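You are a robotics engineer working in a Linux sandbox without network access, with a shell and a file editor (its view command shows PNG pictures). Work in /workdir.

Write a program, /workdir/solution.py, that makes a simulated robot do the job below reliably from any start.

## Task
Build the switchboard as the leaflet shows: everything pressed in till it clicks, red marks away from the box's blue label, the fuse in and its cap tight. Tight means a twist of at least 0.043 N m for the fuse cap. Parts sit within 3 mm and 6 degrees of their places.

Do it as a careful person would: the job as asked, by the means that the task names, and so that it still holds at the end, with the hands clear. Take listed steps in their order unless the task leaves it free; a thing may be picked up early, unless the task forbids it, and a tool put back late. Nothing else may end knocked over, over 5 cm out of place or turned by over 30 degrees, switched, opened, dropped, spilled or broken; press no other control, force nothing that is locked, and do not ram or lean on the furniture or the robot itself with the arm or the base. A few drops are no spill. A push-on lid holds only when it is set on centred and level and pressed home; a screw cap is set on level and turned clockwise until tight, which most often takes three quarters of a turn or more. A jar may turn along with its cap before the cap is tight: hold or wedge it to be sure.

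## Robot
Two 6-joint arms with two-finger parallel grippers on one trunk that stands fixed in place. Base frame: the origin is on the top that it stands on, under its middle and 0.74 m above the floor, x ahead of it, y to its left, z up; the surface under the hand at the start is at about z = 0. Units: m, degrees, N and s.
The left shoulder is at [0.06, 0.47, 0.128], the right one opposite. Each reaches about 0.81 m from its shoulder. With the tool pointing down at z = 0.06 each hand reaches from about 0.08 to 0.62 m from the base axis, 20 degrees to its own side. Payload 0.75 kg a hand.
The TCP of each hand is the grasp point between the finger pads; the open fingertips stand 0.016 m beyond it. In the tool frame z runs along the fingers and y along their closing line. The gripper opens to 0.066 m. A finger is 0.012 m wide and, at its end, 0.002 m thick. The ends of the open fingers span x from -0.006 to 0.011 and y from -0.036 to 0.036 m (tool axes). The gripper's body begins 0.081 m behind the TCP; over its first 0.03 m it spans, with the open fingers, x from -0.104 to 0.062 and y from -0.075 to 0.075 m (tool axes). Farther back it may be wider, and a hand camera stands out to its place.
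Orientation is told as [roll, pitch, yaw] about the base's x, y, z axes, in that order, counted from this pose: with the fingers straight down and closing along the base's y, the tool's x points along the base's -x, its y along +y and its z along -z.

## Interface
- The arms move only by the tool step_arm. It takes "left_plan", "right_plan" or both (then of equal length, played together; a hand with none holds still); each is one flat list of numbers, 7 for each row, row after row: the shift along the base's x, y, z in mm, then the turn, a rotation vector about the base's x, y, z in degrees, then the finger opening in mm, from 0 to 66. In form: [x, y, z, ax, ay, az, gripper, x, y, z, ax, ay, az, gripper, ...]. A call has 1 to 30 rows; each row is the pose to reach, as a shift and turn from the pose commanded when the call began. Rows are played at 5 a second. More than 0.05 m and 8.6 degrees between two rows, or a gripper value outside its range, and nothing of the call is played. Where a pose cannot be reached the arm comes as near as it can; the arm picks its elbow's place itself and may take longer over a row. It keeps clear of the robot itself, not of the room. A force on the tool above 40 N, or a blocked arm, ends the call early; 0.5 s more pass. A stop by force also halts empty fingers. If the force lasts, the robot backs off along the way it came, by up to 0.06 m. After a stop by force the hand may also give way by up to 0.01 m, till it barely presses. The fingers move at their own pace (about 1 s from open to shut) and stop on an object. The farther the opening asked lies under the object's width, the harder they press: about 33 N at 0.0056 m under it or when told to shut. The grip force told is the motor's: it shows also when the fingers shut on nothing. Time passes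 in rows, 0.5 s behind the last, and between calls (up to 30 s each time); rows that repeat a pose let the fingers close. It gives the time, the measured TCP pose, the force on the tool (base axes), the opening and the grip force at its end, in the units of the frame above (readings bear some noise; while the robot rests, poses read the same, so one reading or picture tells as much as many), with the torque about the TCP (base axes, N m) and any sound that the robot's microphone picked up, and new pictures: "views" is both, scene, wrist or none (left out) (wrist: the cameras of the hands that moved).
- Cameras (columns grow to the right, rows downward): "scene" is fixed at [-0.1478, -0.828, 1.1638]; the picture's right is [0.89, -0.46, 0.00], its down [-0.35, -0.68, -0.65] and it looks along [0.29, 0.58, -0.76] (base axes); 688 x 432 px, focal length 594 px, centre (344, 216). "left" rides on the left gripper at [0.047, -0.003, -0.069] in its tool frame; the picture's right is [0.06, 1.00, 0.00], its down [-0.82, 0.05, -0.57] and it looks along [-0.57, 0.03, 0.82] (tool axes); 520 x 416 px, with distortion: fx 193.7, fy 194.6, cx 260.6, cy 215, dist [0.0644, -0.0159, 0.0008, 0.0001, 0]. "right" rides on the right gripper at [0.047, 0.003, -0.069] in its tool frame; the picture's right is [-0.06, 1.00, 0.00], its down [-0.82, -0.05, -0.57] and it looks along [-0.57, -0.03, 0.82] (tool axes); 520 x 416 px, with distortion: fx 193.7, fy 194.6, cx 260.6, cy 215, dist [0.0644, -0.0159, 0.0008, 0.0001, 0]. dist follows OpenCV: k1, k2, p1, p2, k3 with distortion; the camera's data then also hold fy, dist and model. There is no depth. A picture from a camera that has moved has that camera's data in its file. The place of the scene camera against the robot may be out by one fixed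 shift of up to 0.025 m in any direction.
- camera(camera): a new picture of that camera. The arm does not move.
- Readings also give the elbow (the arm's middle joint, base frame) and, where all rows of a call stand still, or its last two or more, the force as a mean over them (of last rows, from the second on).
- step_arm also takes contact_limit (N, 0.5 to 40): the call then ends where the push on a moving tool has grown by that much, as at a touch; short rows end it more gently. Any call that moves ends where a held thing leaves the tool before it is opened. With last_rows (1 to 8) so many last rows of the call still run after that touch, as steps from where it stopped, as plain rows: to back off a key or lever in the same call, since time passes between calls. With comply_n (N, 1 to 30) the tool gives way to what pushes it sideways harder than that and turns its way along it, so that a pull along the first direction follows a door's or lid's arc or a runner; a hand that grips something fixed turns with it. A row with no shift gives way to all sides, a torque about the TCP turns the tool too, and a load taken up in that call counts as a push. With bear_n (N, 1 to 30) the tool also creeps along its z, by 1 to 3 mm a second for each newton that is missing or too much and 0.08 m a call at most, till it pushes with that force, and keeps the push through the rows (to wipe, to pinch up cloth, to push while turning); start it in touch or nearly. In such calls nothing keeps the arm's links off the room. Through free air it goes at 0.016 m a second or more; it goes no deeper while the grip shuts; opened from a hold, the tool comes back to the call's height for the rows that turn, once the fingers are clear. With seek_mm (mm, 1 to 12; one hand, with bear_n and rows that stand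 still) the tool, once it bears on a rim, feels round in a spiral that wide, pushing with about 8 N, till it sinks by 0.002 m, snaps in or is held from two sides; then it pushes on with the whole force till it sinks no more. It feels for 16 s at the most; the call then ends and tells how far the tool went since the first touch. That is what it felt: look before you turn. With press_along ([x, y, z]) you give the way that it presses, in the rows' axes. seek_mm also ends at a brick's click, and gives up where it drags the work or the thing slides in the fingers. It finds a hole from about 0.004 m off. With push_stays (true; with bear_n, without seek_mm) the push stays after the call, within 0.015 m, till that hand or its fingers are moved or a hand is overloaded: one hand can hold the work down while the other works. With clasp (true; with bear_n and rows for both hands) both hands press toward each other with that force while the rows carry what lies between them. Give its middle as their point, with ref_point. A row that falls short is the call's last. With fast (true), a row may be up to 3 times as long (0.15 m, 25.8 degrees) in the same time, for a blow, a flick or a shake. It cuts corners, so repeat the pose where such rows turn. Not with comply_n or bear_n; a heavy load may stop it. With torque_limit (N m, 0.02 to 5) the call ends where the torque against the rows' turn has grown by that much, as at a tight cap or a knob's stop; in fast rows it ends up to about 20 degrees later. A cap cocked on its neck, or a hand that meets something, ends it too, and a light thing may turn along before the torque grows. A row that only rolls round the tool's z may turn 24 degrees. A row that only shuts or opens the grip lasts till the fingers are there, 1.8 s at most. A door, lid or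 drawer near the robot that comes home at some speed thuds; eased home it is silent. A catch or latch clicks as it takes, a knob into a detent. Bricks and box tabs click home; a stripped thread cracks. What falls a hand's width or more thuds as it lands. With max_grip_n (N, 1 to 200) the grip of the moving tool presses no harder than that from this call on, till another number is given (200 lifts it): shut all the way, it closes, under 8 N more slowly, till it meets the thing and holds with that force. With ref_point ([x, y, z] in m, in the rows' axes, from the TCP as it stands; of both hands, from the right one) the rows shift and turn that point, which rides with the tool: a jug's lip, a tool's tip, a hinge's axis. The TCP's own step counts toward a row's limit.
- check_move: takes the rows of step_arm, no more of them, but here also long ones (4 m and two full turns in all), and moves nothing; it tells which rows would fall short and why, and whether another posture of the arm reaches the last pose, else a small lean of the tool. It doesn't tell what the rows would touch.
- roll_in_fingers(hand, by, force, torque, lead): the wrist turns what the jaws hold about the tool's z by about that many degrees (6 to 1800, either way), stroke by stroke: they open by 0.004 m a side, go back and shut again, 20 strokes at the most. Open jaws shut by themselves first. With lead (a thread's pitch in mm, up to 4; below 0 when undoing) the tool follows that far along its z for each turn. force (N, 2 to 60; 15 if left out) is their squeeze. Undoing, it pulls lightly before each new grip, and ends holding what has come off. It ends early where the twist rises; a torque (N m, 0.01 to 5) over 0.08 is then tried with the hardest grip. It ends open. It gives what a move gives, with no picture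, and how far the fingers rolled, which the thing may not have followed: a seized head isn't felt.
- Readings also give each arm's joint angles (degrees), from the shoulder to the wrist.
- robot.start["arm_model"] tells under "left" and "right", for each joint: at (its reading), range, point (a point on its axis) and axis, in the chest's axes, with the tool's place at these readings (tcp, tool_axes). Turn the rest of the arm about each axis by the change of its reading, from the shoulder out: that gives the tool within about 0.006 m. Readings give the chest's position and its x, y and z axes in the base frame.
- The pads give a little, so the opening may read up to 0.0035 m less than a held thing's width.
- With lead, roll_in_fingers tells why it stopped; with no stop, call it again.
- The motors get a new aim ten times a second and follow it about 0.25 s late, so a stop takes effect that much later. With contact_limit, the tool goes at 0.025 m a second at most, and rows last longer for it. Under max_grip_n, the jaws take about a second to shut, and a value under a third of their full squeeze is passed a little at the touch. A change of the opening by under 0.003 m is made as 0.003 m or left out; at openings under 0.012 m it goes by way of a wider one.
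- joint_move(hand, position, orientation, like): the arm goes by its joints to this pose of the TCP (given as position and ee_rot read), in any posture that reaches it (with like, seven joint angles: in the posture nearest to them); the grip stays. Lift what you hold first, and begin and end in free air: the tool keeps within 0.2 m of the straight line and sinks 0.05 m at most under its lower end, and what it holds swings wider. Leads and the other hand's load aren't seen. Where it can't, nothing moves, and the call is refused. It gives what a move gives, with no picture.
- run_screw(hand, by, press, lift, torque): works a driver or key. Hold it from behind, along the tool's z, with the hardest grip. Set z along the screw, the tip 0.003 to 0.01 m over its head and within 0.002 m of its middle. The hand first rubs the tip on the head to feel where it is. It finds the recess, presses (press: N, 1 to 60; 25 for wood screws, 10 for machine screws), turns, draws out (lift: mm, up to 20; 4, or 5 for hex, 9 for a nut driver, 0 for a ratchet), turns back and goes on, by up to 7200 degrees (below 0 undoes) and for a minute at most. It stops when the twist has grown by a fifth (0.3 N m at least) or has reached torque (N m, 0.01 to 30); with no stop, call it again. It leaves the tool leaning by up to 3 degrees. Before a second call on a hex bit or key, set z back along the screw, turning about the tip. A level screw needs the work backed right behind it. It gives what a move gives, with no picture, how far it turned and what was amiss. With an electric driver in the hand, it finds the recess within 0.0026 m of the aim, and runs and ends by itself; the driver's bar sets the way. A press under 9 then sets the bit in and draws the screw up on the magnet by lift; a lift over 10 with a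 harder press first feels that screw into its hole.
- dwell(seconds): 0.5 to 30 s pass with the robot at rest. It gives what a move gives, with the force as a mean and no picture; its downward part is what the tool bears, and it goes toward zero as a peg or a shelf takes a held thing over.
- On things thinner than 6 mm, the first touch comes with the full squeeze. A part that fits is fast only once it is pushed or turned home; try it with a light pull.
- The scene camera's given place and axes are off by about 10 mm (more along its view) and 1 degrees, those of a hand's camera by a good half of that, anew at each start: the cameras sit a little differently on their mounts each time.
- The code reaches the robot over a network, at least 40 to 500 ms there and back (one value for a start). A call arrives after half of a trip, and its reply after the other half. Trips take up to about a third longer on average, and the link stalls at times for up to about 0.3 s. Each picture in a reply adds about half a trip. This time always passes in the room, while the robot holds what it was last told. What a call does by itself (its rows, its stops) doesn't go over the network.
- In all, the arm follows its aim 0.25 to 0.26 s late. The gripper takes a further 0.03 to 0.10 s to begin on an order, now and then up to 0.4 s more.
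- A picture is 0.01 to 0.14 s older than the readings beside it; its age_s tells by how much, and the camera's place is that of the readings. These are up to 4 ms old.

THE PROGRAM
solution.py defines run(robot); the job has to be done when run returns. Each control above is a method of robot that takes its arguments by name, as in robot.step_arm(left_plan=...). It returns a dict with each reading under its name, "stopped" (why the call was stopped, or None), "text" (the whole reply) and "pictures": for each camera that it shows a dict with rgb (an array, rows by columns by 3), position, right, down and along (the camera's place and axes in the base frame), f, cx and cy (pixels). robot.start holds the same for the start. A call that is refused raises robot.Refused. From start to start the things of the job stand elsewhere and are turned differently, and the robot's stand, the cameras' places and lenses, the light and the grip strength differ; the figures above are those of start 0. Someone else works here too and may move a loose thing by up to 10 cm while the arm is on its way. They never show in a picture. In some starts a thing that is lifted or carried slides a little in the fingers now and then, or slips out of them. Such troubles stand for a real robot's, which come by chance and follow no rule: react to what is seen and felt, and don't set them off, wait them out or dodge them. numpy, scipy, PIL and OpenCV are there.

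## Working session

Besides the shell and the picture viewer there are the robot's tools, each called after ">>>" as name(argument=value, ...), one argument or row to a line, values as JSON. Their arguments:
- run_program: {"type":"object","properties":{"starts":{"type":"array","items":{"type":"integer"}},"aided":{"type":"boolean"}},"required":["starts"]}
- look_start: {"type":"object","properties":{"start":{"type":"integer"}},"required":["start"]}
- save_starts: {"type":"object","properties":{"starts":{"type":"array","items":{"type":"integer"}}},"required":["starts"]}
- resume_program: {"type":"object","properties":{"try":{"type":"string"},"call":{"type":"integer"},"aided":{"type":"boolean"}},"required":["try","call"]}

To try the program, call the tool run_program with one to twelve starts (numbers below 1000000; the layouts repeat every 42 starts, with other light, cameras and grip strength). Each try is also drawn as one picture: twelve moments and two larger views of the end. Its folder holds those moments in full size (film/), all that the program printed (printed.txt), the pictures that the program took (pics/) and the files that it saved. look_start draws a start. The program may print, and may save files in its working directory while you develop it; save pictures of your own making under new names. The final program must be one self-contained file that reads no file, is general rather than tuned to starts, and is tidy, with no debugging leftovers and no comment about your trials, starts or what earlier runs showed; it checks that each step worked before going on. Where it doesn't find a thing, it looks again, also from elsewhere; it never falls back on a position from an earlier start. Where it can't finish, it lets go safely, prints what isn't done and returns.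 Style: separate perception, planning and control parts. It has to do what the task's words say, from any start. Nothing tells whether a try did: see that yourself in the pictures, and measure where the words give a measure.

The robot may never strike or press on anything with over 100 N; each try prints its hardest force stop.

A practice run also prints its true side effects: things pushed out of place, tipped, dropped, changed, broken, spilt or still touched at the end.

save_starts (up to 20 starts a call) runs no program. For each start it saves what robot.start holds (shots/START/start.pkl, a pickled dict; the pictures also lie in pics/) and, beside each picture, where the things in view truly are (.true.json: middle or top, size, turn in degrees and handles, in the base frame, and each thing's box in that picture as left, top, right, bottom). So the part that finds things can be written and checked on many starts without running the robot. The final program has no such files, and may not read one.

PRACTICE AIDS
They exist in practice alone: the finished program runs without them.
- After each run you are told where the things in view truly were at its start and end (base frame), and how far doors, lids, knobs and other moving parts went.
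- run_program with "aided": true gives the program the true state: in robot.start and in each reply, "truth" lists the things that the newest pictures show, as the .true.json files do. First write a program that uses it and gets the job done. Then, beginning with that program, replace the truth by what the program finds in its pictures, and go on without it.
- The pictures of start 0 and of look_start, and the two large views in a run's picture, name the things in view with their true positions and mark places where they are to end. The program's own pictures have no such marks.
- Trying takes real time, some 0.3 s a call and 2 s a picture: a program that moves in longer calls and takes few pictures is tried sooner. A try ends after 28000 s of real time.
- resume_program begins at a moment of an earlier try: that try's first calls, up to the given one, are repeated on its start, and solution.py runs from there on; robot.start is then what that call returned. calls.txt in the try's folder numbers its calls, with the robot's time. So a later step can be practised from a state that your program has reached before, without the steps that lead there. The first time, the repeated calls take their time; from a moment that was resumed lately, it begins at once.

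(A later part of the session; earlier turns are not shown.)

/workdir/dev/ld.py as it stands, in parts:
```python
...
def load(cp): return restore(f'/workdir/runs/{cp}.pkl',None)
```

```bash
cd /workdir; cat src/40_planning.py
```

```text
# ======================================================================================================
# Planning
# ======================================================================================================

# How high the hand waits over a place, how much wider than a part the jaws open, and how steeply the leaflet stands.
HOVER, JAW_ROOM, LEAFLET_SLOPE = 40.0, 14.0, 1.42


class Grips:
    """Ways to pinch a part: the tool's poses in the part's frame, the widths, and what speaks against each.

    A pinch is its middle, the closing line, the width, how far the tips reach past the middle, and its cost.
    Sheltered ones lie under an overhang, and can't be reached from the part's top.
    """

    def __init__(self, pinches, sheltered=()):
        poses, widths, costs = [], [], []
        for number, (middle, closing, width, depth, cost) in enumerate([*pinches, *sheltered]):
            first = X if abs(closing[2]) > 0.9 else -Z
            for across in (closing, -closing):
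                along = turn(np.arange(48)[:, None] * 7.5 * DEG * across) @ first
                if number >= len(pinches):
                    along = along[along[:, 2] > -0.1]
                rotation = np.stack([np.cross(across, along), np.broadcast_to(across, along.shape), along], -1)
                poses += list(rigid(rotation, middle + depth * along) @ shift(-TIP))
                widths += [width] * len(along)
                costs += [cost] * len(along)
        self.poses, self.widths, self.costs = np.array(poses), np.array(widths), np.array(costs)


def module_grips(kind):
    half, top = SHAPES[kind].high[0], min(SHAPES[kind].high[2], 34)
    pinches = [((0, 0, 26.5), Y, 45, 6, 0), ((0, 0, 26.5), X, 2 * half, 3.5, 1)]
    pinches += [((0, y, 26.5), X, 2 * half, 3.5, 5) for y in both(17)]
    if kind in WIDE:
        pinches += [((x, 0, 26.5), Y, 45, 5, 5) for x in both(17)]
    else:
        pinches += [((0, y, top / 2), Z, top, 5, 4 + abs(y) / 5) for y in (0, -14, 14)]
    return Grips(pinches, [((0, 0, 11), Y, 38.2, 6, 2)] + [((0, y, 9), X, 2 * half - 3.4, 3.5, 8) for y in both(11)])


def round_pinches(height, width, depth, cost=0):
    return [((0, 0, height), turn(angle * DEG * Z) @ X, width, depth, cost) for angle in range(0, 180, 15)]


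GRIPS = {kind: module_grips(kind) for kind in NARROW + WIDE}
GRIPS.update({
    'frame': Grips([((x, 0, 4), Y, 58.6, depth, abs(x) / 20 + cost) for x in (0, -25, 25, -50, 50)
                    for depth, cost in ((2.6, 0), (1.5, 5), (-0.5, 9))]
                   + [((x, y, 4), Y, 6.4, 2, 14) for x in (0, -40, 40) for y in both(26.1)]
                   + [((x, 0, 4), X, 6.3, depth, cost) for x in both(70.85) for depth, cost in ((2, 14), (-1.5, 18))]),
    'knob': Grips(round_pinches(9, 24.8, 4.5) + round_pinches(8, 24.8, 1, 4)[::2]),
    'fuse cap': Grips(round_pinches(11, 18.3, 5) + round_pinches(9, 18.3, 1.5, 4)[::2]),
    'fuse': Grips(round_pinches(26, 6, 2) + [((0, 0, z), Y, 6, -2, 4) for z in (6, 26)]
                  + [((0, y, 16), Z, 32, -1.5, 12 + abs(y)) for y in (0, -2, 2, -4, 4)])})
TURNING_GRIPS = Grips([((0, 0, 12), Y, 18.3, 5.5, 0)]).poses[np.r_[0:5, 44:48]]
TURNING_STEP = 8 * DEG

# Parts are pressed with the shut fingertips, a frame with a fingertip on each long rim.
TIP_POKES, RIM_POKES = Grips(round_pinches(0, 0, 0)), Grips([((0, 0, 0), Y, 51, 0, 0)])


def hand_outline():
    """Points on a hand, with how they spread as the jaws open, the room they want and the least they need."""
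    points, spreads = [], []
    for back in (0, 5, 11, 19, 30, 44, 60, 78):
        for x in np.linspace(TIP_REAR[0] + EDGE_REAR[0] * back, TIP_FRONT[0] + EDGE_FRONT[0] * back, 2 + back // 25):
            for y in (0, JAW_ROOM / 2 + 2 + EDGE_FRONT[1] * back):
                points += [(x, side * y, TIP[2] - back) for side in both(1)]
                spreads += both(0.5)
    body = lattice(np.linspace(-104, 62, 9), np.linspace(-75, 75, 9), (-81, -115))
    rim = (np.abs(body[:, 0] + 21) > 82) | (np.abs(body[:, 1]) > 74)
    body = body[rim | ((body[:, 2] > -90) & (np.arange(len(body)) % 4 == 0))]
    points = np.concatenate([points, body, lattice([64], (-22, 0, 22), [-57]), rod(45, (-150, -190, -230), sides=8)])
    spreads = np.pad(spreads, (0, len(points) - len(spreads)))
    back = np.minimum(TIP[2] - points[:, 2], 96)
    return points, spreads, 3.5 + 0.25 * back, 0.7 + 0.04 * back


OUTLINE, OUTLINE_SPREAD, ROOM_WANTED, ROOM_NEEDED = hand_outline()


def hand_points(poses, widths):
    """The outlines of hands at these poses, their jaws about things of these widths."""
    return apply(poses, OUTLINE) + (np.reshape(widths, (-1, 1)) * OUTLINE_SPREAD)[..., None] * poses[:, None, :3, 1]


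def off_the_table(poses, widths, most=9):
    """Hand poses, raised as far as they need to be to keep clear of the table."""
    lack = (ROOM_NEEDED + 0.3 - hand_points(poses, widths)[..., 2]).max(1, initial=0)
    return shift(np.minimum(lack, most)[:, None] * Z) @ poses


class Relief:
    """How high the unknown things on the table may be, from the lines of sight that end on the bare table."""

    CELL, CORNER, SIZE = 8.0, np.array([-240.0, -840, 0]), (145, 211, 46)
    LEVELS = np.array([0, 8, 16, 28, 40, 56, 72, 96, 120, 152, 184, 224, 264, 304])

    def __init__(self):
        self.places = lattice(*[np.arange(count) for count in self.SIZE[:2]]) * self.CELL + self.CORNER[:2]
        self.heights = np.full(len(self.places), 330.0)
        self.bare = np.zeros(len(self.places), bool)
        self.distances, self.sides, self.open = np.full(self.SIZE, 100.0), (-500, 500), np.ones(self.SIZE[:2], bool)

    def carve(self, view, camera):
        """Lowers the heights under the lines of sight of one picture."""
        table = cv2.erode((view.labels == TABLE).astype(np.uint8), np.ones((4, 4), np.uint8)).astype(np.int8)
        near = norm(self.places - camera[:2, 3]) < 2.2 * camera[2, 3]
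        for level in self.LEVELS[self.LEVELS < camera[2, 3] - 20]:
            cells = np.flatnonzero(near & (self.heights > level))
            points = np.c_[self.places[cells], np.full(len(cells), level)]
            steep = norm(points[:, :2] - camera[:2, 3]) < 3 * (camera[2, 3] - level)
            free = cells[steep & (view.label_at(apply(inverse(camera), points), table) == 1)]
            self.heights[free], self.bare[free] = level, self.bare[free] | (level == 0)

    def update(self, world):
        """Leaves out what is known by its shape, and what lies beside the table, and works out the distances."""
        flat, grid = np.pad(self.places, ((0, 0), (0, 1))), self.SIZE[:2]
        for thing in world.standing():
            pose = world.pose_of(thing)
            gaps = thing.shape.distance(apply(inverse(pose), flat + apply(pose, thing.shape.middle)[2] * Z))
            self.heights[gaps < 20], self.bare[gaps < 8] = 0, True
        for middle, radius in FEET:
            self.heights[norm(self.places - middle) < radius + 25] = 0
        heights = ndimage.grey_opening(self.heights.reshape(grid), (2, 2))
        bare, ahead = ndimage.binary_opening(self.bare.reshape(grid)), self.places[:, 0].reshape(grid)
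        covered = ~bare & (ndimage.uniform_filter1d(1.0 * bare, 15, axis=0, origin=-7) < 0.2) & (ahead > 400)
        foot = ndimage.median_filter(np.where(covered, ahead, np.inf).min(0), 5)
        heights = np.where(ahead >= foot, np.minimum(LEAFLET_SLOPE * (ahead - foot + self.CELL), 330), heights)
        sides = np.flatnonzero(bare.sum(0) > 25)
        self.sides = sides[[0, -1]] * self.CELL + self.CORNER[1]
        heights[:, :sides[0] + 3] = heights[:, sides[-1] - 2:] = heights[ahead < FEET[1][0][0]] = 0
        solid = np.arange(self.SIZE[2]) * self.CELL < heights[..., None]
        self.distances = ndimage.distance_transform_edt(~solid) * self.CELL
        table = ndimage.binary_opening(bare & (ahead < foot), np.ones((4, 4)))
        self.open = ndimage.binary_erosion(ndimage.binary_closing(table, np.ones((8, 8))), np.ones((5, 5)))

    def cells(self, points):
        cells = np.clip(np.rint((points - self.CORNER) / self.CELL).astype(int), 0, np.array(self.SIZE) - 1)
        return cells[..., 0], cells[..., 1], cells[..., 2]

    def distance(self, points):
        return self.distances[self.cells(points)]

    def over_table(self, points):
        """Whether points are over the table's open part, where nothing but the job's things has been."""
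        return self.open[self.cells(points)[:2]]


class Carry:
    """One carry of a part: with which hand and grip, to where, and whether that is its goal."""

    def __init__(self, hand, grip, width, target, final):
        self.hand, self.grip, self.width, self.target, self.final = hand, grip, width, target, final


class Planner:
    """Chooses grips, places to set things down, viewpoints, and the ways between."""

    def __init__(self, world):
        self.world, self.relief = world, Relief()

    def gaps(self, points, without=(), horizon=30):
        """How far points are from the things and the robot's own posts, up to a horizon."""
        flat = points.reshape(-1, 3)
        gaps = np.minimum(self.relief.distance(flat), horizon)
        x, y, z = np.array(flat.T, np.float32)
        for middle, radius in POSTS:
            near = np.flatnonzero((x < middle[0] + radius + horizon) & (np.abs(y - middle[1]) < radius + horizon))
            gaps[near] = np.minimum(gaps[near], norm(flat[near, :2] - middle) - radius)
        low = np.flatnonzero(z < 80 + horizon)
        x, y, z = x[low], y[low], z[low]
        for shape, pose in FOOTINGS:
            near = low[(x < pose[0, 3] + shape.high[0] + horizon) & (np.abs(y - pose[1, 3]) < shape.high[1] + horizon)]
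            gaps[near] = np.minimum(gaps[near], shape.gap(flat[near] - pose[:3, 3]))
        for thing in self.world.standing():
            if thing not in without:
                pose = self.world.pose_of(thing)
                corners = apply(pose, thing.shape.corners)
                least, most = (corners.min(0) - horizon).tolist(), (corners.max(0) + horizon).tolist()
                near = low[(x > least[0]) & (x < most[0]) & (y > least[1]) & (y < most[1]) & (z < most[2])]
                local = apply(inverse(pose), flat[near])
                distance = thing.shape.distance(local)
                if thing.parent is not None:
                    close = distance < 4
                    distance[close] = np.maximum(distance[close], thing.shape.gap(local[close]).clip(max=4))
                gaps[near] = np.minimum(gaps[near], distance)
        return gaps.reshape(points.shape[:-1])

    def crowding(self, poses, widths, without=()):
        """For hand poses, how much room is lacking: 0 with all that is wanted, 1 with just what is needed."""
        points = hand_points(poses, widths)
        crowding = ((ROOM_WANTED - points[..., 2]) / (ROOM_WANTED - ROOM_NEEDED)).max(1, initial=0)
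        fit = crowding <= 1
        lack = (ROOM_WANTED - self.gaps(points[fit], without)) / (ROOM_WANTED - ROOM_NEEDED)
        crowding[fit] = np.maximum(crowding[fit], lack.max(1, initial=0))
        return crowding

    def room_cost(self, poses, widths, without=()):
        crowding = self.crowding(poses, widths, without)
        return np.where(crowding > 1, np.inf, 5 * crowding ** 2)

    def strain(self, hand, poses):
        """How near poses are to the joints' stops, the end of the arm's reach and the straight wrist; 1 is too near."""
        joints = self.world.joints_for(hand, poses) / DEG
        spare = np.minimum(joints - JOINT_RANGE[:, 0] / DEG, JOINT_RANGE[:, 1] / DEG - joints).min(-1)
        return np.stack([(18 - spare) / 13, (50 - joints[..., 2]) / 26, (35 - joints[..., 4]) / 22]).clip(0)

    def posture_cost(self, hand, poses):
        strain = self.strain(hand, poses)
        return np.where(strain.max(0) > 1, np.inf, 3 * (strain ** 2).sum(0))

    def in_the_open(self, place):
        """Whether a place is on our side of the table, and clear of everything tall."""
        return self.relief.sides[0] < place[1] < SHOULDER['left'][1] + 30 and self.relief.distance(place + 70 * Z) > 24

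    def staging_places(self, thing):
        """Free spots on the table, spread over each arm's side and the ground that both can reach."""
        spots = lattice(np.arange(120, 521, 20), np.arange(-500, 501, 20), [12])
        room = np.min([self.gaps(spots, [thing], 90), *((spots[:, 1:2] - self.relief.sides) * (1, -1) - 40).T], 0)
        reach = np.array([norm(spots[:, :2] - SHOULDER[hand][:2]) for hand in HANDS])
        chosen = []
        for wish, count in ((-np.maximum(reach.max(0) - 560, 0), 8), (-np.abs(reach[0] - 380) / 4, 6),
                            (-np.abs(reach[1] - 380) / 4, 6)):
            worth = np.where(room > 25, room + 0.6 * wish, -np.inf)
            for _ in range(count):
                for spot in chosen:
                    worth[norm(spots - spot) < 50] = -np.inf
                if np.isfinite(worth.max()):
                    chosen.append(spots[worth.argmax()])
        return chosen

    def staging_poses(self, thing):
        """Groups of poses to set a part down in: upright, or as it rests now, or on the way between."""
        rests = thing.shape.rests
        up = -thing.pose[2, :3] if thing.parent in HANDS else self.world.pose_of(thing)[2, :3]
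        if thing.kind == 'knob':
            level = thing.pose[1, :3] if thing.parent in HANDS else np.cross(Z, up)
            rests = [rests[0], rests[1] @ planar(0, 0, round(-3 - heading(level) / (30 * DEG)) * 30 * DEG), rests[2]]
        now = np.argmax([rest[2, :3] @ up for rest in rests])
        useful = {0, now}
        if thing.kind == 'fuse':
            useful = {1}
        elif now == len(rests) - 1 or thing.parent in HANDS:
            useful |= {1, 2}
        yaws = np.arange(0, 360, 30) * DEG
        return [planar(x, y, yaws) @ rests[k] for x, y, _ in self.staging_places(thing) for k in useful]

    def next_carry(self, thing, goals, goal_costs, allowed, width=None, host=None):
        """The first of the cheapest series of carries that brings a part to one of the goals, or None.

        Without goals it is to stand upright anywhere. A held part, of this width, keeps its grip for now.
        """
        grips, held = GRIPS[thing.kind], thing.parent in HANDS
        tools, widths, grip_costs = grips.poses, grips.widths, grips.costs
        if held:
            tools, widths = np.concatenate([tools, [inverse(thing.pose)]]), np.r_[widths, width]
            grip_costs = np.r_[grip_costs, np.inf]
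        groups = [np.eye(4)[None] if held else self.world.pose_of(thing)[None], np.reshape(goals, (-1, 4, 4))]
        groups += self.staging_poses(thing)
        places, group = np.concatenate(groups), np.repeat(np.arange(len(groups)), [len(g) for g in groups])
        lean = np.arccos(np.clip(-places[:, 2, :3] @ tools[:, :3, 2].T, -1, 1))
        cant = np.abs(places[:, 2, :3] @ tools[:, :3, 1].T)
        level = cant < np.where(np.isfinite(grip_costs) & (group > 0)[:, None], 0.15, 0.6)
        place, tool = np.nonzero((lean < 56 * DEG) & level & (group >= held)[:, None])
        poses = places[place] @ tools[tool]
        cost = np.full((len(places), 2, len(tools)), np.inf, np.float32)
        for side, hand in enumerate(HANDS):
            within = norm(poses[:, :3, 3] - HAND_LENGTH * poses[:, :3, 2] - SHOULDER[hand]) < 625
            cost[place[within], side, tool[within]] = (
                self.posture_cost(hand, shift(HOVER * Z) @ poses[within])
                + (lean[place, tool] / DEG / np.where(group[place] == 1, 13, 45))[within] ** 2)
        ends = np.full(len(places), np.inf)
        ends[group == 1] = goal_costs
        if not len(goals):
            ends[(group > 1) & (places[:, 2, 2] > 0.99)] = 0
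        checked, asked = set(), set()
        while True:
            steps = self._cheapest_carries(cost, ends, grip_costs, HANDS.index(thing.parent) if held else None)
            if not steps:
                return None
            unchecked = {group[index] for index, _, _ in steps} - checked
            for number in unchecked:
                members = np.flatnonzero(group == number)
                index, tool = np.nonzero(np.isfinite(cost[members]).any(1))
                poses, as_held = places[members[index]] @ tools[tool], np.isinf(grip_costs[tool])
                poses[as_held] = off_the_table(poses[as_held], widths[tool][as_held])
                cost[members[index], :, tool] += self.room_cost(poses, widths[tool], [thing, host])[:, None]
                if number > 1:
                    points = apply(places[members], thing.shape.points[::6])
                    room = self.gaps(points, [thing]).min(1)
                    cost[members] += np.where(room < 8, np.inf, (np.maximum(30 - room, 0) / 12) ** 2)[:, None, None]
            checked |= unchecked
            if unchecked:
                continue
            for index, side, tool in set(steps) - asked:
                asked.add((index, side, tool))
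                if not allowed(HANDS[side], places[index] @ tools[tool], widths[tool]):
                    cost[index, side, tool] = np.inf
            if all(np.isfinite(cost[step]) for step in steps):
                index, side, tool = steps[0 if held else 1]
                note('  plan', thing.kind, [(HANDS[s][0], int(group[i]), int(lean[i, t] / DEG), round(float(cost[i, s, t]), 1)) for i, s, t in steps], len(checked), len(asked))  #D
                return Carry(HANDS[side], tools[tool], widths[tool], places[index], group[index] == 1)

    @staticmethod
    def _cheapest_carries(cost, ends, grip_costs, holder):
        """The takings and settings down, as (place, hand, grip), of the best way from place 0 or from a hand."""
        stages, to_go = [], ends
        for _ in range(4):
            arrive = cost + to_go[:, None, None].astype(np.float32)
            onward = arrive.min(0)
            stages.append((to_go, arrive.argmin(0), onward + grip_costs + 6))
            better = np.minimum(ends, (cost + stages[-1][2].astype(np.float32)).min((1, 2)))
            if np.allclose(better, to_go):
                break
            to_go = better
        _, target, onward = stages[-1]
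        if holder is None:
            steps, place, total = [], 0, (cost[0] + onward).min()
        else:
            place = target[holder, -1]
            steps, total = [(place, holder, cost.shape[2] - 1)], cost[place, holder, -1] + stages[-1][0][place]
            stages.pop()
        if not np.isfinite(total):
            return []
        for _, target, onward in stages[::-1]:
            if np.isinf(ends[place]):
                side, tool = np.unravel_index((cost[place] + onward).argmin(), onward.shape)
                steps += [(place, side, tool), (target[side, tool], side, tool)]
                place = target[side, tool]
        return steps

    def laying_pose(self, thing, width):
        """Where the hand, pointing down, can let its load down on the table just as it hangs."""
        height = max(-apply(rigid(DOWN) @ thing.pose, thing.shape.corners)[:, 2].min(), TIP[2] + 2)
        yaws = np.arange(0, 360, 30) * DEG
        poses = np.concatenate([planar(x, y, yaws, height) for x, y, _ in self.staging_places(thing)]) @ rigid(DOWN)
        cost = self.posture_cost(thing.parent, shift(HOVER * Z) @ poses) + 9 * self.crowding(poses, width)
        return poses[cost.argmin()]

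    def poke(self, thing, spot, hands):
        """The hand, pose and opening with which the fingertips bear best on a spot of a part in the box."""
        pokes = RIM_POKES if thing.kind == 'frame' else TIP_POKES
        poses = self.world.pose_of(thing) @ shift(spot) @ pokes.poses[pokes.poses[:, 2, 2] < -0.7]
        opening, contents = pokes.widths[0], [other for other in self.world.things if other.parent is self.world.box]
        cost = (angle_between(poses[:, :3, 2], -Z) / (12 * DEG)) ** 2
        cost += self.room_cost(poses, opening - JAW_ROOM, contents)
        costs = np.array([cost + self.posture_cost(hand, shift(HOVER * Z) @ poses) + 2 * (hand != hands[0])
                          for hand in hands])
        side, best = np.unravel_index(costs.argmin(), costs.shape)
        if np.isinf(costs.min()):
            raise Trouble(f'the {thing.kind} is out of reach for pressing')
        return hands[side], poses[best], opening

    def stroke(self, seat, grips, hands, without):
        """The hand, and its poses in a seat's frame, for a long and upright clockwise turn about the seat's axis."""
        spins, options = planar(0, 0, -np.arange(0, 2 * np.pi - 1e-6, TURNING_STEP)), []
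        for hand, grip in itertools.product(hands, grips):
            poses = seat @ spins @ grip
            free = self.posture_cost(hand, shift(HOVER * Z) @ poses) + self.room_cost(poses, 18, without) < 7
            counts = [np.r_[np.roll(free, -first), False].argmin() for first in range(len(free))]
            if max(counts) > 1:
                cost = (angle_between(grip[:3, 2], -Z) / (10 * DEG)) ** 2 + 40 / (max(counts) - 1)
                options.append((cost, hand, np.roll(spins, -np.argmax(counts), 0)[:max(counts)] @ grip))
        if not options:
            raise Trouble('there is no room to turn the cap')
        return min(options, key=lambda option: option[0])[1:]

    def viewpoints(self, point, facing=Z, distances=(150, 200, 260), tried=(), hands=HANDS, without=()):
        """Hands and poses from which a point is seen squarely to a face and unlike before, the best first."""
        azimuth, height, distance, aside = lattice(np.arange(0, 360, 15) * DEG, np.array([30, 42, 55, 70, 85]) * DEG,
                                                   distances, np.array([0, 15, 28]) * DEG).T
        toward = np.c_[np.cos(azimuth) * np.cos(height), np.sin(azimuth) * np.cos(height), np.sin(height)]
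        right = np.c_[-np.sin(azimuth), np.cos(azimuth), 0 * azimuth]
        along = (turn(-aside[:, None] * right) @ -toward[..., None])[..., 0]
        cameras = rigid(np.stack([right, np.cross(along, right), along], -1), point + distance[:, None] * toward)
        cost = aside - 3 * np.log(np.maximum(toward @ facing - 0.15, 1e-4) * (150 / distance) ** 2)
        for before in tried:
            cost += 6 * np.maximum(1 - norm(cameras[:, :3, 3] - before) / 90, 0)
        scene = [(thing.shape, shift(-point) @ self.world.pose_of(thing))
                 for thing in self.world.standing() if thing not in without]
        cost += 8 * np.isfinite(render(scene, toward)[0])
        options = []
        for hand in hands:
            poses = cameras @ inverse(self.world.mounts[hand])
            total = cost + self.posture_cost(hand, poses)
            best = np.argsort(total)[:300]
            total = total[best] + 2 * self.room_cost(shift(-15 * Z) @ poses[best], OPEN - JAW_ROOM)
            options += [(worth, hand, pose) for worth, pose in zip(total, poses[best]) if worth < 18]
        options.sort(key=lambda option: option[0])
        while options:
            _, hand, pose = options[0]
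            yield hand, pose
            options = [option for option in options if option[1] != hand or norm(option[2][:3, 3] - pose[:3, 3]) > 45]

    def routes(self, hand, joints, goal, width, load=None):
        """Paths of joint angles to a pose, straight or over a higher or nearer way, the clearest first."""
        world, options = self.world, []
        start, end = world.hand_pose(hand, joints), world.joints_for(hand, goal)
        for height, reach in ((0, 700), (100, 595), (150, 590), (220, 570), (220, 440), (300, 540), (300, 420)):
            corners = [joints, end]
            if height:
                corners[1:1] = [within_range(world.joints_for(hand, raised(hand, pose, height, reach)))
                                for pose in (start, goal)]
            path = np.concatenate([joint_steps(a, b) for a, b in zip(corners, corners[1:])])
            poses = np.array([world.hand_pose(hand, angles) for angles in path])
            crowding = self.crowding(poses, width)
            low = apply(poses, TIP[None])
            if load is not None:
                low = apply(poses @ load.pose, load.shape.points[::10])
            gaps = np.minimum(self.gaps(low), low[..., 2]).min(1)
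            crowding = np.maximum(crowding, (28 - gaps) / 22)
            options.append((len(path) / 30 + (crowding ** 2).sum() + 50 * np.maximum(crowding - 0.9, 0).sum(), path))
        note('  route', [round(float(o[0]), 1) for o in options]) if min(o[0] for o in options) > 5 else 0  #D
        options.sort(key=lambda option: option[0])
        return [path for cost, path in options if cost < 2 * options[0][0] + 25]


def raised(hand, pose, height, reach):
    """A pose lifted to a height, and drawn in till the wrist is within a reach of the shoulder."""
    pose = shift(max(height - pose[2, 3], 0) * Z) @ pose
    wrist = pose[:3, 3] - HAND_LENGTH * pose[:3, 2] - SHOULDER[hand]
    allowed = np.sqrt(max(reach ** 2 - wrist[2] ** 2, 200 ** 2))
    return shift(min(allowed / norm(wrist[:2]) - 1, 0) * wrist * (1, 1, 0)) @ pose


def way_out(thing, pose):
    """How a hand at this pose leaves a part: upward, but along the fingers where they reach into a frame."""
    return -pose[:3, 2] if thing.kind == 'frame' else Z


def within_range(joints):
    return np.clip(joints, JOINT_RANGE[:, 0] + 5 * DEG, JOINT_RANGE[:, 1] - 5 * DEG)


def near_the_body(poses):
    return min((norm(poses[..., :2, 3] - middle) - radius).min() for middle, radius in POSTS) < 170


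def joint_steps(first, last):
    """Joint angles on the straight way between two postures, a row apart."""
    count = int((np.abs(last - first) / (np.array([3, 3, 4, 7, 5, 7]) * DEG)).max()) + 1
    return first + (last - first) * np.arange(1, count + 1)[:, None] / count


def radial_pose(hand, azimuth, reach, height, lean=0):
    """The hand pointing down, its camera toward the shoulder. The azimuth counts toward the other arm."""
    return (shift(SHOULDER[hand] * (1, 1, 0)) @ planar(0, 0, -SIDE[hand] * azimuth * DEG)
            @ rigid(turn(-lean * DEG * Y) @ DOWN, (reach, 0, height)))


def survey_poses(hand, aside=0):
    """Poses from which a hand's camera sees its share of the table. The left hand leaves out the outermost ones."""
    outer = hand == 'right'
    for reach, height, lean, azimuths in ((200, 270, -20, (-25, 35, 95)[not outer:]),
                                          (300, 270, 0, (85, 50, 15, -20)[:3 + outer]),
                                          (410, 250, 0, (-25, 5, 40, 75)[not outer:]),
                                          (470, 240, 20, (62, 40, 17, -5)[:3 + outer])):
        for azimuth in azimuths:
            yield radial_pose(hand, azimuth + aside, reach, height, lean)
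```

>>> run_program(
  starts=[418],
)

```text
start 418: the program ran to its end; ended at 2430 s after 1182 calls; force stops 0; side effects: none; picture: runs/064_start418/film.png
truly, at the start (base frame, m): switchboard box middle [0.266, 0.144, 0.02], turned -90.0 degrees; cartridge fuse middle [0.204, -0.31, 0.021], turned -65.0 degrees; switch module middle [0.226, 0.282, 0.011], turned 164.0 degrees; socket module middle [0.174, 0.004, 0.016], turned -162.0 degrees; switch module middle [0.1, 0.242, 0.011], turned -81.0 degrees; socket module middle [0.115, -0.246, 0.016], turned -92.0 degrees; fuse holder module middle [0.099, -0.097, 0.011], turned -26.0 degrees; pilot light module middle [0.123, 0.169, 0.01], turned -162.0 degrees; switch module middle [0.069, 0.346, 0.011], turned 90.0 degrees; bell push module middle [0.4, 0.04, 0.01], turned 10.0 degrees; fan regulator module middle [0.191, -0.222, 0.021], turned -172.0 degrees; regulator knob middle [0.321, -0.32, 0.008], turned 42.0 degrees; fuse cap middle [0.135, 0.067, 0.009], turned -67.0 degrees; cover frame middle [0.45, 0.35, 0.004], turned -95.0 degrees; cover frame middle [0.34, -0.225, 0.004], turned -2.0 degrees; switchboard leaflet middle [0.565, 0.011, 0.133], turned -90.0 degrees
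truly, at the end (base frame, m): switchboard box middle [0.264, 0.148, 0.02], turned -90.0 degrees; switch module middle [0.225, 0.159, 0.035], turned -90.0 degrees; socket module middle [0.303, 0.17, 0.034], turned -90.0 degrees; switch module middle [0.303, 0.136, 0.036], turned -91.0 degrees; socket module middle [0.303, 0.102, 0.034], turned -90.0 degrees; fuse holder module middle [0.225, 0.204, 0.036], turned -90.0 degrees; pilot light module middle [0.225, 0.182, 0.034], turned -90.0 degrees; switch module middle [0.303, 0.204, 0.035], turned -91.0 degrees; bell push module middle [0.224, 0.137, 0.036], turned -90.0 degrees; fan regulator module middle [0.225, 0.103, 0.039], turned -90.0 degrees; regulator knob middle [0.225, 0.103, 0.058], turned -91.0 degrees; fuse cap middle [0.225, 0.204, 0.058], turned -82.0 degrees; cover frame middle [0.225, 0.148, 0.044], turned 90.0 degrees; cover frame middle [0.303, 0.147, 0.044], turned 90.0 degrees; lamp oil bowl middle [0.28, 0.565, 0.012], turned -90.0 degrees; wide lamp collar middle [0.16, 0.57, 0.006], turned -90.0 degrees
```

```bash
cd /workdir; sed -n 590,606p runs/063_start418/calls.txt; cd runs/063_start418/pics; for f in 639 651 656; do python - <<E
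import json; j=json.load(open('${f}_left.json')); print({k:j[k] for k in j if k in('position','right','down','along','age_s')})
E
done; cd /workdir; python - <<'E'
import cv2,numpy as np
ims=[cv2.imread(f'/workdir/runs/063_start418/pics/{n}_left.png') for n in (636,639,651,656)]
cv2.imwrite('m1.png',np.vstack([np.hstack(ims[:2]),np.hstack(ims[2:])]))
E
cat > solution.py <<'E'
def run(robot):
    print(robot.start['text'])
    print(robot.start['stopped'])
E
```

```text
590 1268.0 s step_arm
591 1270.0 s step_arm
592 1271.9 s step_arm
593 1273.0 s step_arm
594 1274.0 s check_move
595 1274.6 s check_move
596 1279.5 s step_arm
597 1283.5 s step_arm
598 1284.6 s step_arm
599 1286.0 s check_move
600 1293.0 s step_arm
601 1294.9 s step_arm
602 1296.1 s step_arm
603 1298.6 s step_arm
604 1300.8 s step_arm
605 1302.0 s step_arm
606 1304.7 s step_arm
{'position': [0.1858, 0.1706, 0.178], 'right': [-0.1386, 0.9899, 0.0291], 'down': [0.8054, 0.0956, 0.585], 'along': [0.5763, 0.1046, -0.8105], 'age_s': 0.128}
{'position': [0.1859, 0.1711, 0.1725], 'right': [-0.1422, 0.9893, 0.0313], 'down': [0.8029, 0.0967, 0.5883], 'along': [0.579, 0.1087, -0.808], 'age_s': 0.101}
{'position': [-0.0099, 0.2542, 0.1347], 'right': [-0.4521, -0.8904, 0.0533], 'down': [-0.8858, 0.4411, -0.1442], 'along': [0.1049, -0.1123, -0.9881], 'age_s': 0.102}
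```

View /workdir/m1.png

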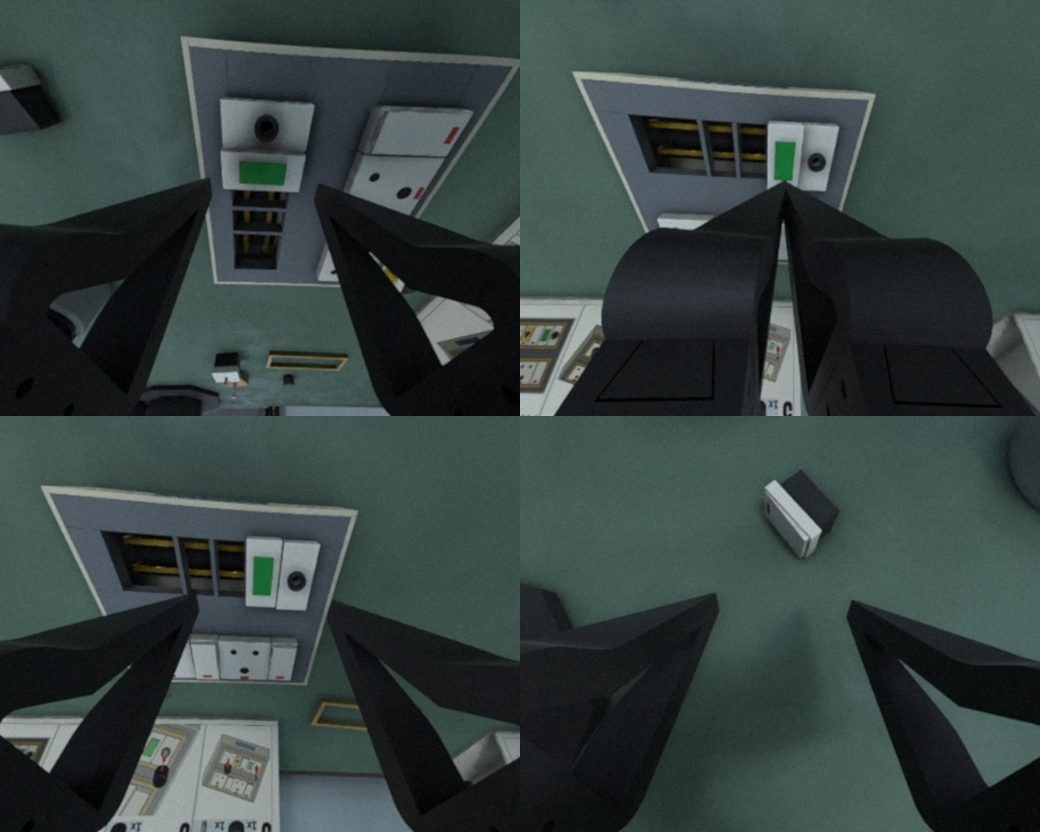

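>>> resume_program(
  try="063_start418",
  call=605,
)

```text
start 418: the program ran to its end; ended at 1302 s after 0 calls; force stops 0; side effects: none; picture: runs/065_start418/film.png
truly, at the start (base frame, m): switchboard box middle [0.266, 0.144, 0.02], turned -90.0 degrees; cartridge fuse middle [0.204, -0.31, 0.021], turned -65.0 degrees; switch module middle [0.226, 0.282, 0.011], turned 164.0 degrees; socket module middle [0.174, 0.004, 0.016], turned -162.0 degrees; switch module middle [0.1, 0.242, 0.011], turned -81.0 degrees; socket module middle [0.115, -0.246, 0.016], turned -92.0 degrees; fuse holder module middle [0.099, -0.097, 0.011], turned -26.0 degrees; pilot light module middle [0.123, 0.169, 0.01], turned -162.0 degrees; switch module middle [0.069, 0.346, 0.011], turned 90.0 degrees; bell push module middle [0.4, 0.04, 0.01], turned 10.0 degrees; fan regulator module middle [0.191, -0.222, 0.021], turned -172.0 degrees; regulator knob middle [0.321, -0.32, 0.008], turned 42.0 degrees; fuse cap middle [0.135, 0.067, 0.009], turned -67.0 degrees; cover frame middle [0.45, 0.35, 0.004], turned -95.0 degrees; cover frame middle [0.34, -0.225, 0.004], turned -2.0 degrees; switchboard leaflet middle [0.565, 0.011, 0.133], turned -90.0 degrees
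truly, at the end (base frame, m): switchboard box middle [0.266, 0.146, 0.02], turned -89.0 degrees; cartridge fuse middle [0.204, -0.31, 0.021], turned -65.0 degrees; switch module middle [0.305, 0.135, 0.036], turned -90.0 degrees; socket module middle [0.305, 0.168, 0.034], turned -90.0 degrees; switch module middle [0.065, 0.196, 0.011], turned -79.0 degrees; socket module middle [0.306, 0.101, 0.034], turned -89.0 degrees; fuse holder module middle [0.227, 0.201, 0.036], turned -89.0 degrees; pilot light module middle [0.226, 0.179, 0.034], turned -89.0 degrees; switch module middle [0.305, 0.202, 0.035], turned -90.0 degrees; bell push module middle [0.4, 0.04, 0.01], turned 10.0 degrees; fan regulator module middle [0.191, -0.222, 0.021], turned -172.0 degrees; regulator knob middle [0.321, -0.32, 0.008], turned 42.0 degrees; fuse cap middle [0.135, 0.067, 0.009], turned -67.0 degrees; cover frame middle [0.45, 0.35, 0.004], turned -95.0 degrees; cover frame middle [0.34, -0.225, 0.004], turned -2.0 degrees; fuse block middle [0.204, -0.31, 0.008], turned -65.0 degrees
time_s: 1302.0
left_position: [0.0665, 0.2144, 0.0586]
left_ee_rot: [1.0, 31.7, 105.2]
left_wrist_force: [-0.2, -0.4, 2.1]
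left_torque: [0.08, -0.03, 0.07]
left_opening: 0.059
left_gripper_force: 0.0
left_joint angles: [96.5, -24.9, 0.0, 155.9, -29.2, 21.3, -133.9]
left_elbow: [0.0681, 0.5419, 0.4251]
left hand out of reach, approached as far as the arm can: row 1 (row 1: the arm would meet the robot's body; short by 0.008 m and 1.0 degrees)
right_position: [0.2897, -0.4733, 0.2881]
right_ee_rot: [-0.4, 0.1, -4.7]
right_wrist_force: [0.4, 0.2, -0.2]
right_torque: [-0.01, -0.02, -0.01]
right_opening: 0.0588
right_gripper_force: 0.1
right_joint angles: [-0.5, -23.2, 0.0, 101.5, -0.4, 101.8, 4.1]
right_elbow: [-0.0039, -0.469, 0.427]
left joints allow a turn about the tool's z of: [40.0, -310.0]
chest position: [-0.0001, -0.0, 0.1279]
chest axes: [[1.0, 0.0, 0.0], [0.0, 1.0, 0.0], [0.0, 0.0, 1.0]]
None
```

```bash
cd /workdir; cp dev/solution_final_a.py solution.py; grep -n "POSTS\|FEET\|FOOTINGS\|HAND_LENGTH\|JOINT_RANGE" src/1*.py src/2*.py src/3*.py; cat src/10_geometry.py | sed -n 75,147p; for d in runs/0[4-6]*; do [ -f $d/notes.txt ] && grep -H "stop " $d/notes.txt; done | cut -c1-260 | tail -30
```

```text
src/10_geometry.py:94:UPPER_ARM, FOREARM, HAND_LENGTH = np.array([59.45, 0, 300]), 300.0, 199.8
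src/10_geometry.py:95:JOINT_RANGE = np.array([[-175, 175], [-104, 70], [2, 178], [-175, 175], [-105, 126], [-175, 175]]) * DEG
src/10_geometry.py:118:    return rigid(rotation, wrist + rotation[..., 2] * HAND_LENGTH), elbow, wrist
src/10_geometry.py:124:    wrist = pose[..., :3, 3] - pose[..., :3, 2] * HAND_LENGTH - SHOULDER[hand]
src/20_parts.py:170:FOOTINGS = [(ARM_FOOT, shift(SHOULDER[hand] * (1, 1, 0))) for hand in HANDS] + [(POST, np.eye(4))]
src/20_parts.py:172:FEET = [(np.zeros(2), 55)] + [(SHOULDER[hand][:2], 100) for hand in HANDS]
src/20_parts.py:173:POSTS = [(np.zeros(2), 40)] + [(SHOULDER[hand][:2], 70) for hand in HANDS]
src/35_world.py:184:                ] + [(shape, back @ pose) for shape, pose in FOOTINGS]
src/35_world.py:329:        for shape, pose in self.scene(view, without)[:-len(FOOTINGS)]:
src/35_world.py:364:                room = min(norm(seed[:2] - base) - radius for base, radius in FEET)
src/35_world.py:410:        for shape, pose in [(thing.shape, self.pose_of(thing)) for thing in self.standing()] + FOOTINGS:
    return np.arctan2(vector[..., 1], vector[..., 0])


def angle_between(first, second):
    return np.arccos(np.clip((unit(first) * unit(second)).sum(-1), -1, 1))


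def lattice(*axes):
    """All combinations of the axes' values, one to a row."""
    return np.stack(np.meshgrid(*axes, indexing='ij'), -1).reshape(-1, len(axes)).astype(float)


# ======================================================================================================
# The robot's build
# ======================================================================================================

HANDS = ('left', 'right')
SIDE = {'left': 1, 'right': -1}
SHOULDER = {hand: np.array([60, 470 * SIDE[hand], 128.0]) for hand in HANDS}
UPPER_ARM, FOREARM, HAND_LENGTH = np.array([59.45, 0, 300]), 300.0, 199.8
JOINT_RANGE = np.array([[-175, 175], [-104, 70], [2, 178], [-175, 175], [-105, 126], [-175, 175]]) * DEG
DOWN = np.diag([-1.0, 1, -1])
OPEN = 66.0

# Edges of a finger, told from the plane of its pad: the tip's two corners and the ways back from them.
TIP_FRONT, TIP_REAR = np.array([7.685, 0.254, 16.06]), np.array([-2.148, -0.157, 14.87])
EDGE_FRONT, EDGE_REAR = np.array([0.183, 0.485, -1]), np.array([-0.374, 0.105, -1])
TIP = np.array([2.8, 0, 15.5])
CAMERA_MOUNT = {
    hand: rigid(Rotation.from_matrix([[0.06 * s, -0.8168, -0.5738], [0.9982, 0.049 * s, 0.0342 * s],
                                      [0, -0.5748, 0.8183]]).as_matrix(), (46.8, -2.75 * s, -68.5))
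    for hand, s in SIDE.items()}


def chain(hand, joints):
    """The tool's pose and the places of elbow and wrist at these joint angles."""
    angle = np.moveaxis(np.asarray(joints, float), -1, 0)[..., None]
    roll = -SIDE[hand] * Z
    rotation = turn(angle[0] * roll) @ turn(angle[1] * Y)
    elbow = SHOULDER[hand] + rotation @ UPPER_ARM
    rotation = rotation @ turn(angle[2] * Y)
    wrist = elbow + rotation[..., 2] * FOREARM
    rotation = rotation @ turn(angle[3] * roll) @ turn(angle[4] * Y) @ turn(angle[5] * roll)
    return rigid(rotation, wrist + rotation[..., 2] * HAND_LENGTH), elbow, wrist


def solve_joints(hand, pose):
    """Joint angles, elbow up, for tool poses. Beyond its reach the arm is left straight."""
    sign, upper = -SIDE[hand], norm(UPPER_ARM)
    wrist = pose[..., :3, 3] - pose[..., :3, 2] * HAND_LENGTH - SHOULDER[hand]
    azimuth, crank = heading(wrist), np.arctan2(UPPER_ARM[0], UPPER_ARM[2])
    bend = np.arccos(np.clip((norm(wrist) ** 2 - upper ** 2 - FOREARM ** 2) / (2 * upper * FOREARM), -1, 1))
    lean = (np.arctan2(norm(wrist[..., :2]), wrist[..., 2])
            - np.arctan2(FOREARM * np.sin(bend), upper + FOREARM * np.cos(bend)))
    rest = turn(-(lean + bend)[..., None] * Y) @ turn(-azimuth[..., None] * Z) @ pose[..., :3, :3]
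    return np.stack([sign * azimuth, lean - crank, bend + crank,
                     sign * np.arctan2(rest[..., 1, 2], rest[..., 0, 2]),
                     np.arccos(np.clip(rest[..., 2, 2], -1, 1)),
                     sign * np.arctan2(rest[..., 2, 1], -rest[..., 2, 0])], -1)


def gravity_load(hand, joints):
    """The links' weight about each joint, in units of one link at 100 mm."""
    pose, elbow, wrist = chain(hand, joints)
    middles = [(SHOULDER[hand] + elbow) / 2, (elbow + wrist) / 2, wrist + 80 * pose[..., :3, 2]]
    across = turn(-SIDE[hand] * joints[..., :1] * Z)[..., 1]
    along = unit(wrist - elbow) * -SIDE[hand]
    pitch = (turn(joints[..., 3:4] * along) @ across[..., None])[..., 0]
    load = np.zeros(np.shape(joints))
    for joint, point, axis, first in ((1, SHOULDER[hand], across, 0), (2, elbow, across, 1),
                                      (3, wrist, along, 2), (4, wrist, pitch, 2)):
        load[..., joint] = sum((np.cross(m - point, -Z) * axis).sum(-1) for m in middles[first:]) / 100
    return load
runs/052_start343/notes.txt:[400 p95] stop left heard: thud | stopped in row 22 (left hand): the held thing left the tool; the commanded pose is now the measured one
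runs/052_start344/notes.txt:[222 p63] stop right stopped in row 24 (right hand): the held thing left the tool; the commanded pose is now the measured one
runs/052_start344/notes.txt:[804 p182] stop left stopped in row 6 (left hand): the held thing left the tool; the commanded pose is now the measured one
runs/052_start345/notes.txt:[352 p80] stop left left hand out of reach, approached as far as the arm can: row 1 (row 1: the arm would meet the robot's body; short by 0.009 m and 1.0 degrees)
runs/052_start346/notes.txt:[300 p77] stop right stopped in row 5 (right hand): the held thing left the tool; the commanded pose is now the measured one
runs/053_start350/notes.txt:[871 p189] stop right right hand out of reach, approached as far as the arm can: row 2 (row 2: the arm can't take that pose from this posture; short by 0.005 m and 0.0 degrees)
runs/053_start353/notes.txt:[1759 p441] stop right right hand out of reach, approached as far as the arm can: row 12 (row 12: the arm would meet the robot's body; short by 0.004 m and 6.0 degrees)
runs/056_start362/notes.txt:[105 p37] stop left stopped in row 6 (left hand): the held thing left the tool; the commanded pose is now the measured one
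runs/056_start365/notes.txt:[740 p158] stop left stopped in row 15 (left hand): the held thing left the tool; the commanded pose is now the measured one
runs/056_start365/notes.txt:[987 p215] stop right stopped in row 3 (right hand): the held thing left the tool; the commanded pose is now the measured one
runs/056_start365/notes.txt:[1371 p334] stop right stops so far: 1, the hardest at 40 N | stopped in row 10 (right hand): the force on the tool passed its limit at 40 N (the readings are from after the stop); the commanded pose is now the measured one
runs/056_start368/notes.txt:[826 p170] stop right right hand out of reach, approached as far as the arm can: row 2 (row 2: the arm would meet the robot's body; short by 0.003 m and 0.0 degrees)
runs/056_start368/notes.txt:[896 p184] stop right heard: thud | stopped in row 6 (right hand): the held thing left the tool; the commanded pose is now the measured one
runs/057_start371/notes.txt:[678 p161] stop right stopped in row 18 (right hand): the held thing left the tool; the commanded pose is now the measured one
runs/057_start378/notes.txt:[705 p151] stop right stopped in row 15 (right hand): the held thing left the tool; the commanded pose is now the measured one
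runs/058_start382/notes.txt:[463 p103] stop left left hand out of reach, approached as far as the arm can: row 1 (row 1: the arm would meet the robot's body; short by 0.003 m and 0.0 degrees)
runs/059_start385/notes.txt:[97 p36] stop left heard: thud | stopped in row 21 (left hand): the held thing left the tool; the commanded pose is now the measured one
runs/059_start387/notes.txt:[215 p61] stop right stopped in row 8 (right hand): the held thing left the tool; the commanded pose is now the measured one
runs/059_start387/notes.txt:[418 p99] stop left left hand out of reach, approached as far as the arm can: row 1 (row 1: the arm would meet the robot's body; short by 0.007 m and 0.0 degrees)
runs/059_start388/notes.txt:[157 p48] stop left stopped in row 6 (left hand): the held thing left the tool; the commanded pose is now the measured one
runs/059_start388/notes.txt:[705 p158] stop left heard: thud | stopped in row 5 (left hand): the held thing left the tool; the commanded pose is now the measured one
runs/059_start388/notes.txt:[773 p173] stop right stopped in row 20 (right hand): the held thing left the tool; the commanded pose is now the measured one
runs/059_start390/notes.txt:[846 p185] stop right right hand out of reach, approached as far as the arm can: row 1 (row 1: the arm would meet the robot's body; short by 0.005 m and 0.0 degrees)
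runs/059_start391/notes.txt:[522 p115] stop right stopped in row 15 (right hand): the held thing left the tool; the commanded pose is now the measured one
runs/059_start391/notes.txt:[541 p116] stop right right hand out of reach, approached as far as the arm can: row 21 (row 21: the arm would meet the robot's body; short by 0.015 m and 0.0 degrees)
runs/059_start391/notes.txt:[549 p116] stop right right hand out of reach, approached as far as the arm can: row 2 (row 2: the arm would meet the robot's body; short by 0.019 m and 0.0 degrees)
runs/061_start399/notes.txt:[554 p124] stop left heard: thud | stopped in row 17 (left hand): the held thing left the tool; the commanded pose is now the measured one
runs/061_start402/notes.txt:[95 p35] stop left stopped in row 8 (left hand): the held thing left the tool; the commanded pose is now the measured one
runs/061_start402/notes.txt:[497 p115] stop left left hand out of reach, approached as far as the arm can: row 1 (row 1: the arm would meet the robot's body; short by 0.011 m and 0.0 degrees)
runs/061_start403/notes.txt:[522 p119] stop left left hand out of reach, approached as far as the arm can: row 1 (row 1: the arm would meet the robot's body; short by 0.011 m and 1.0 degrees)
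```

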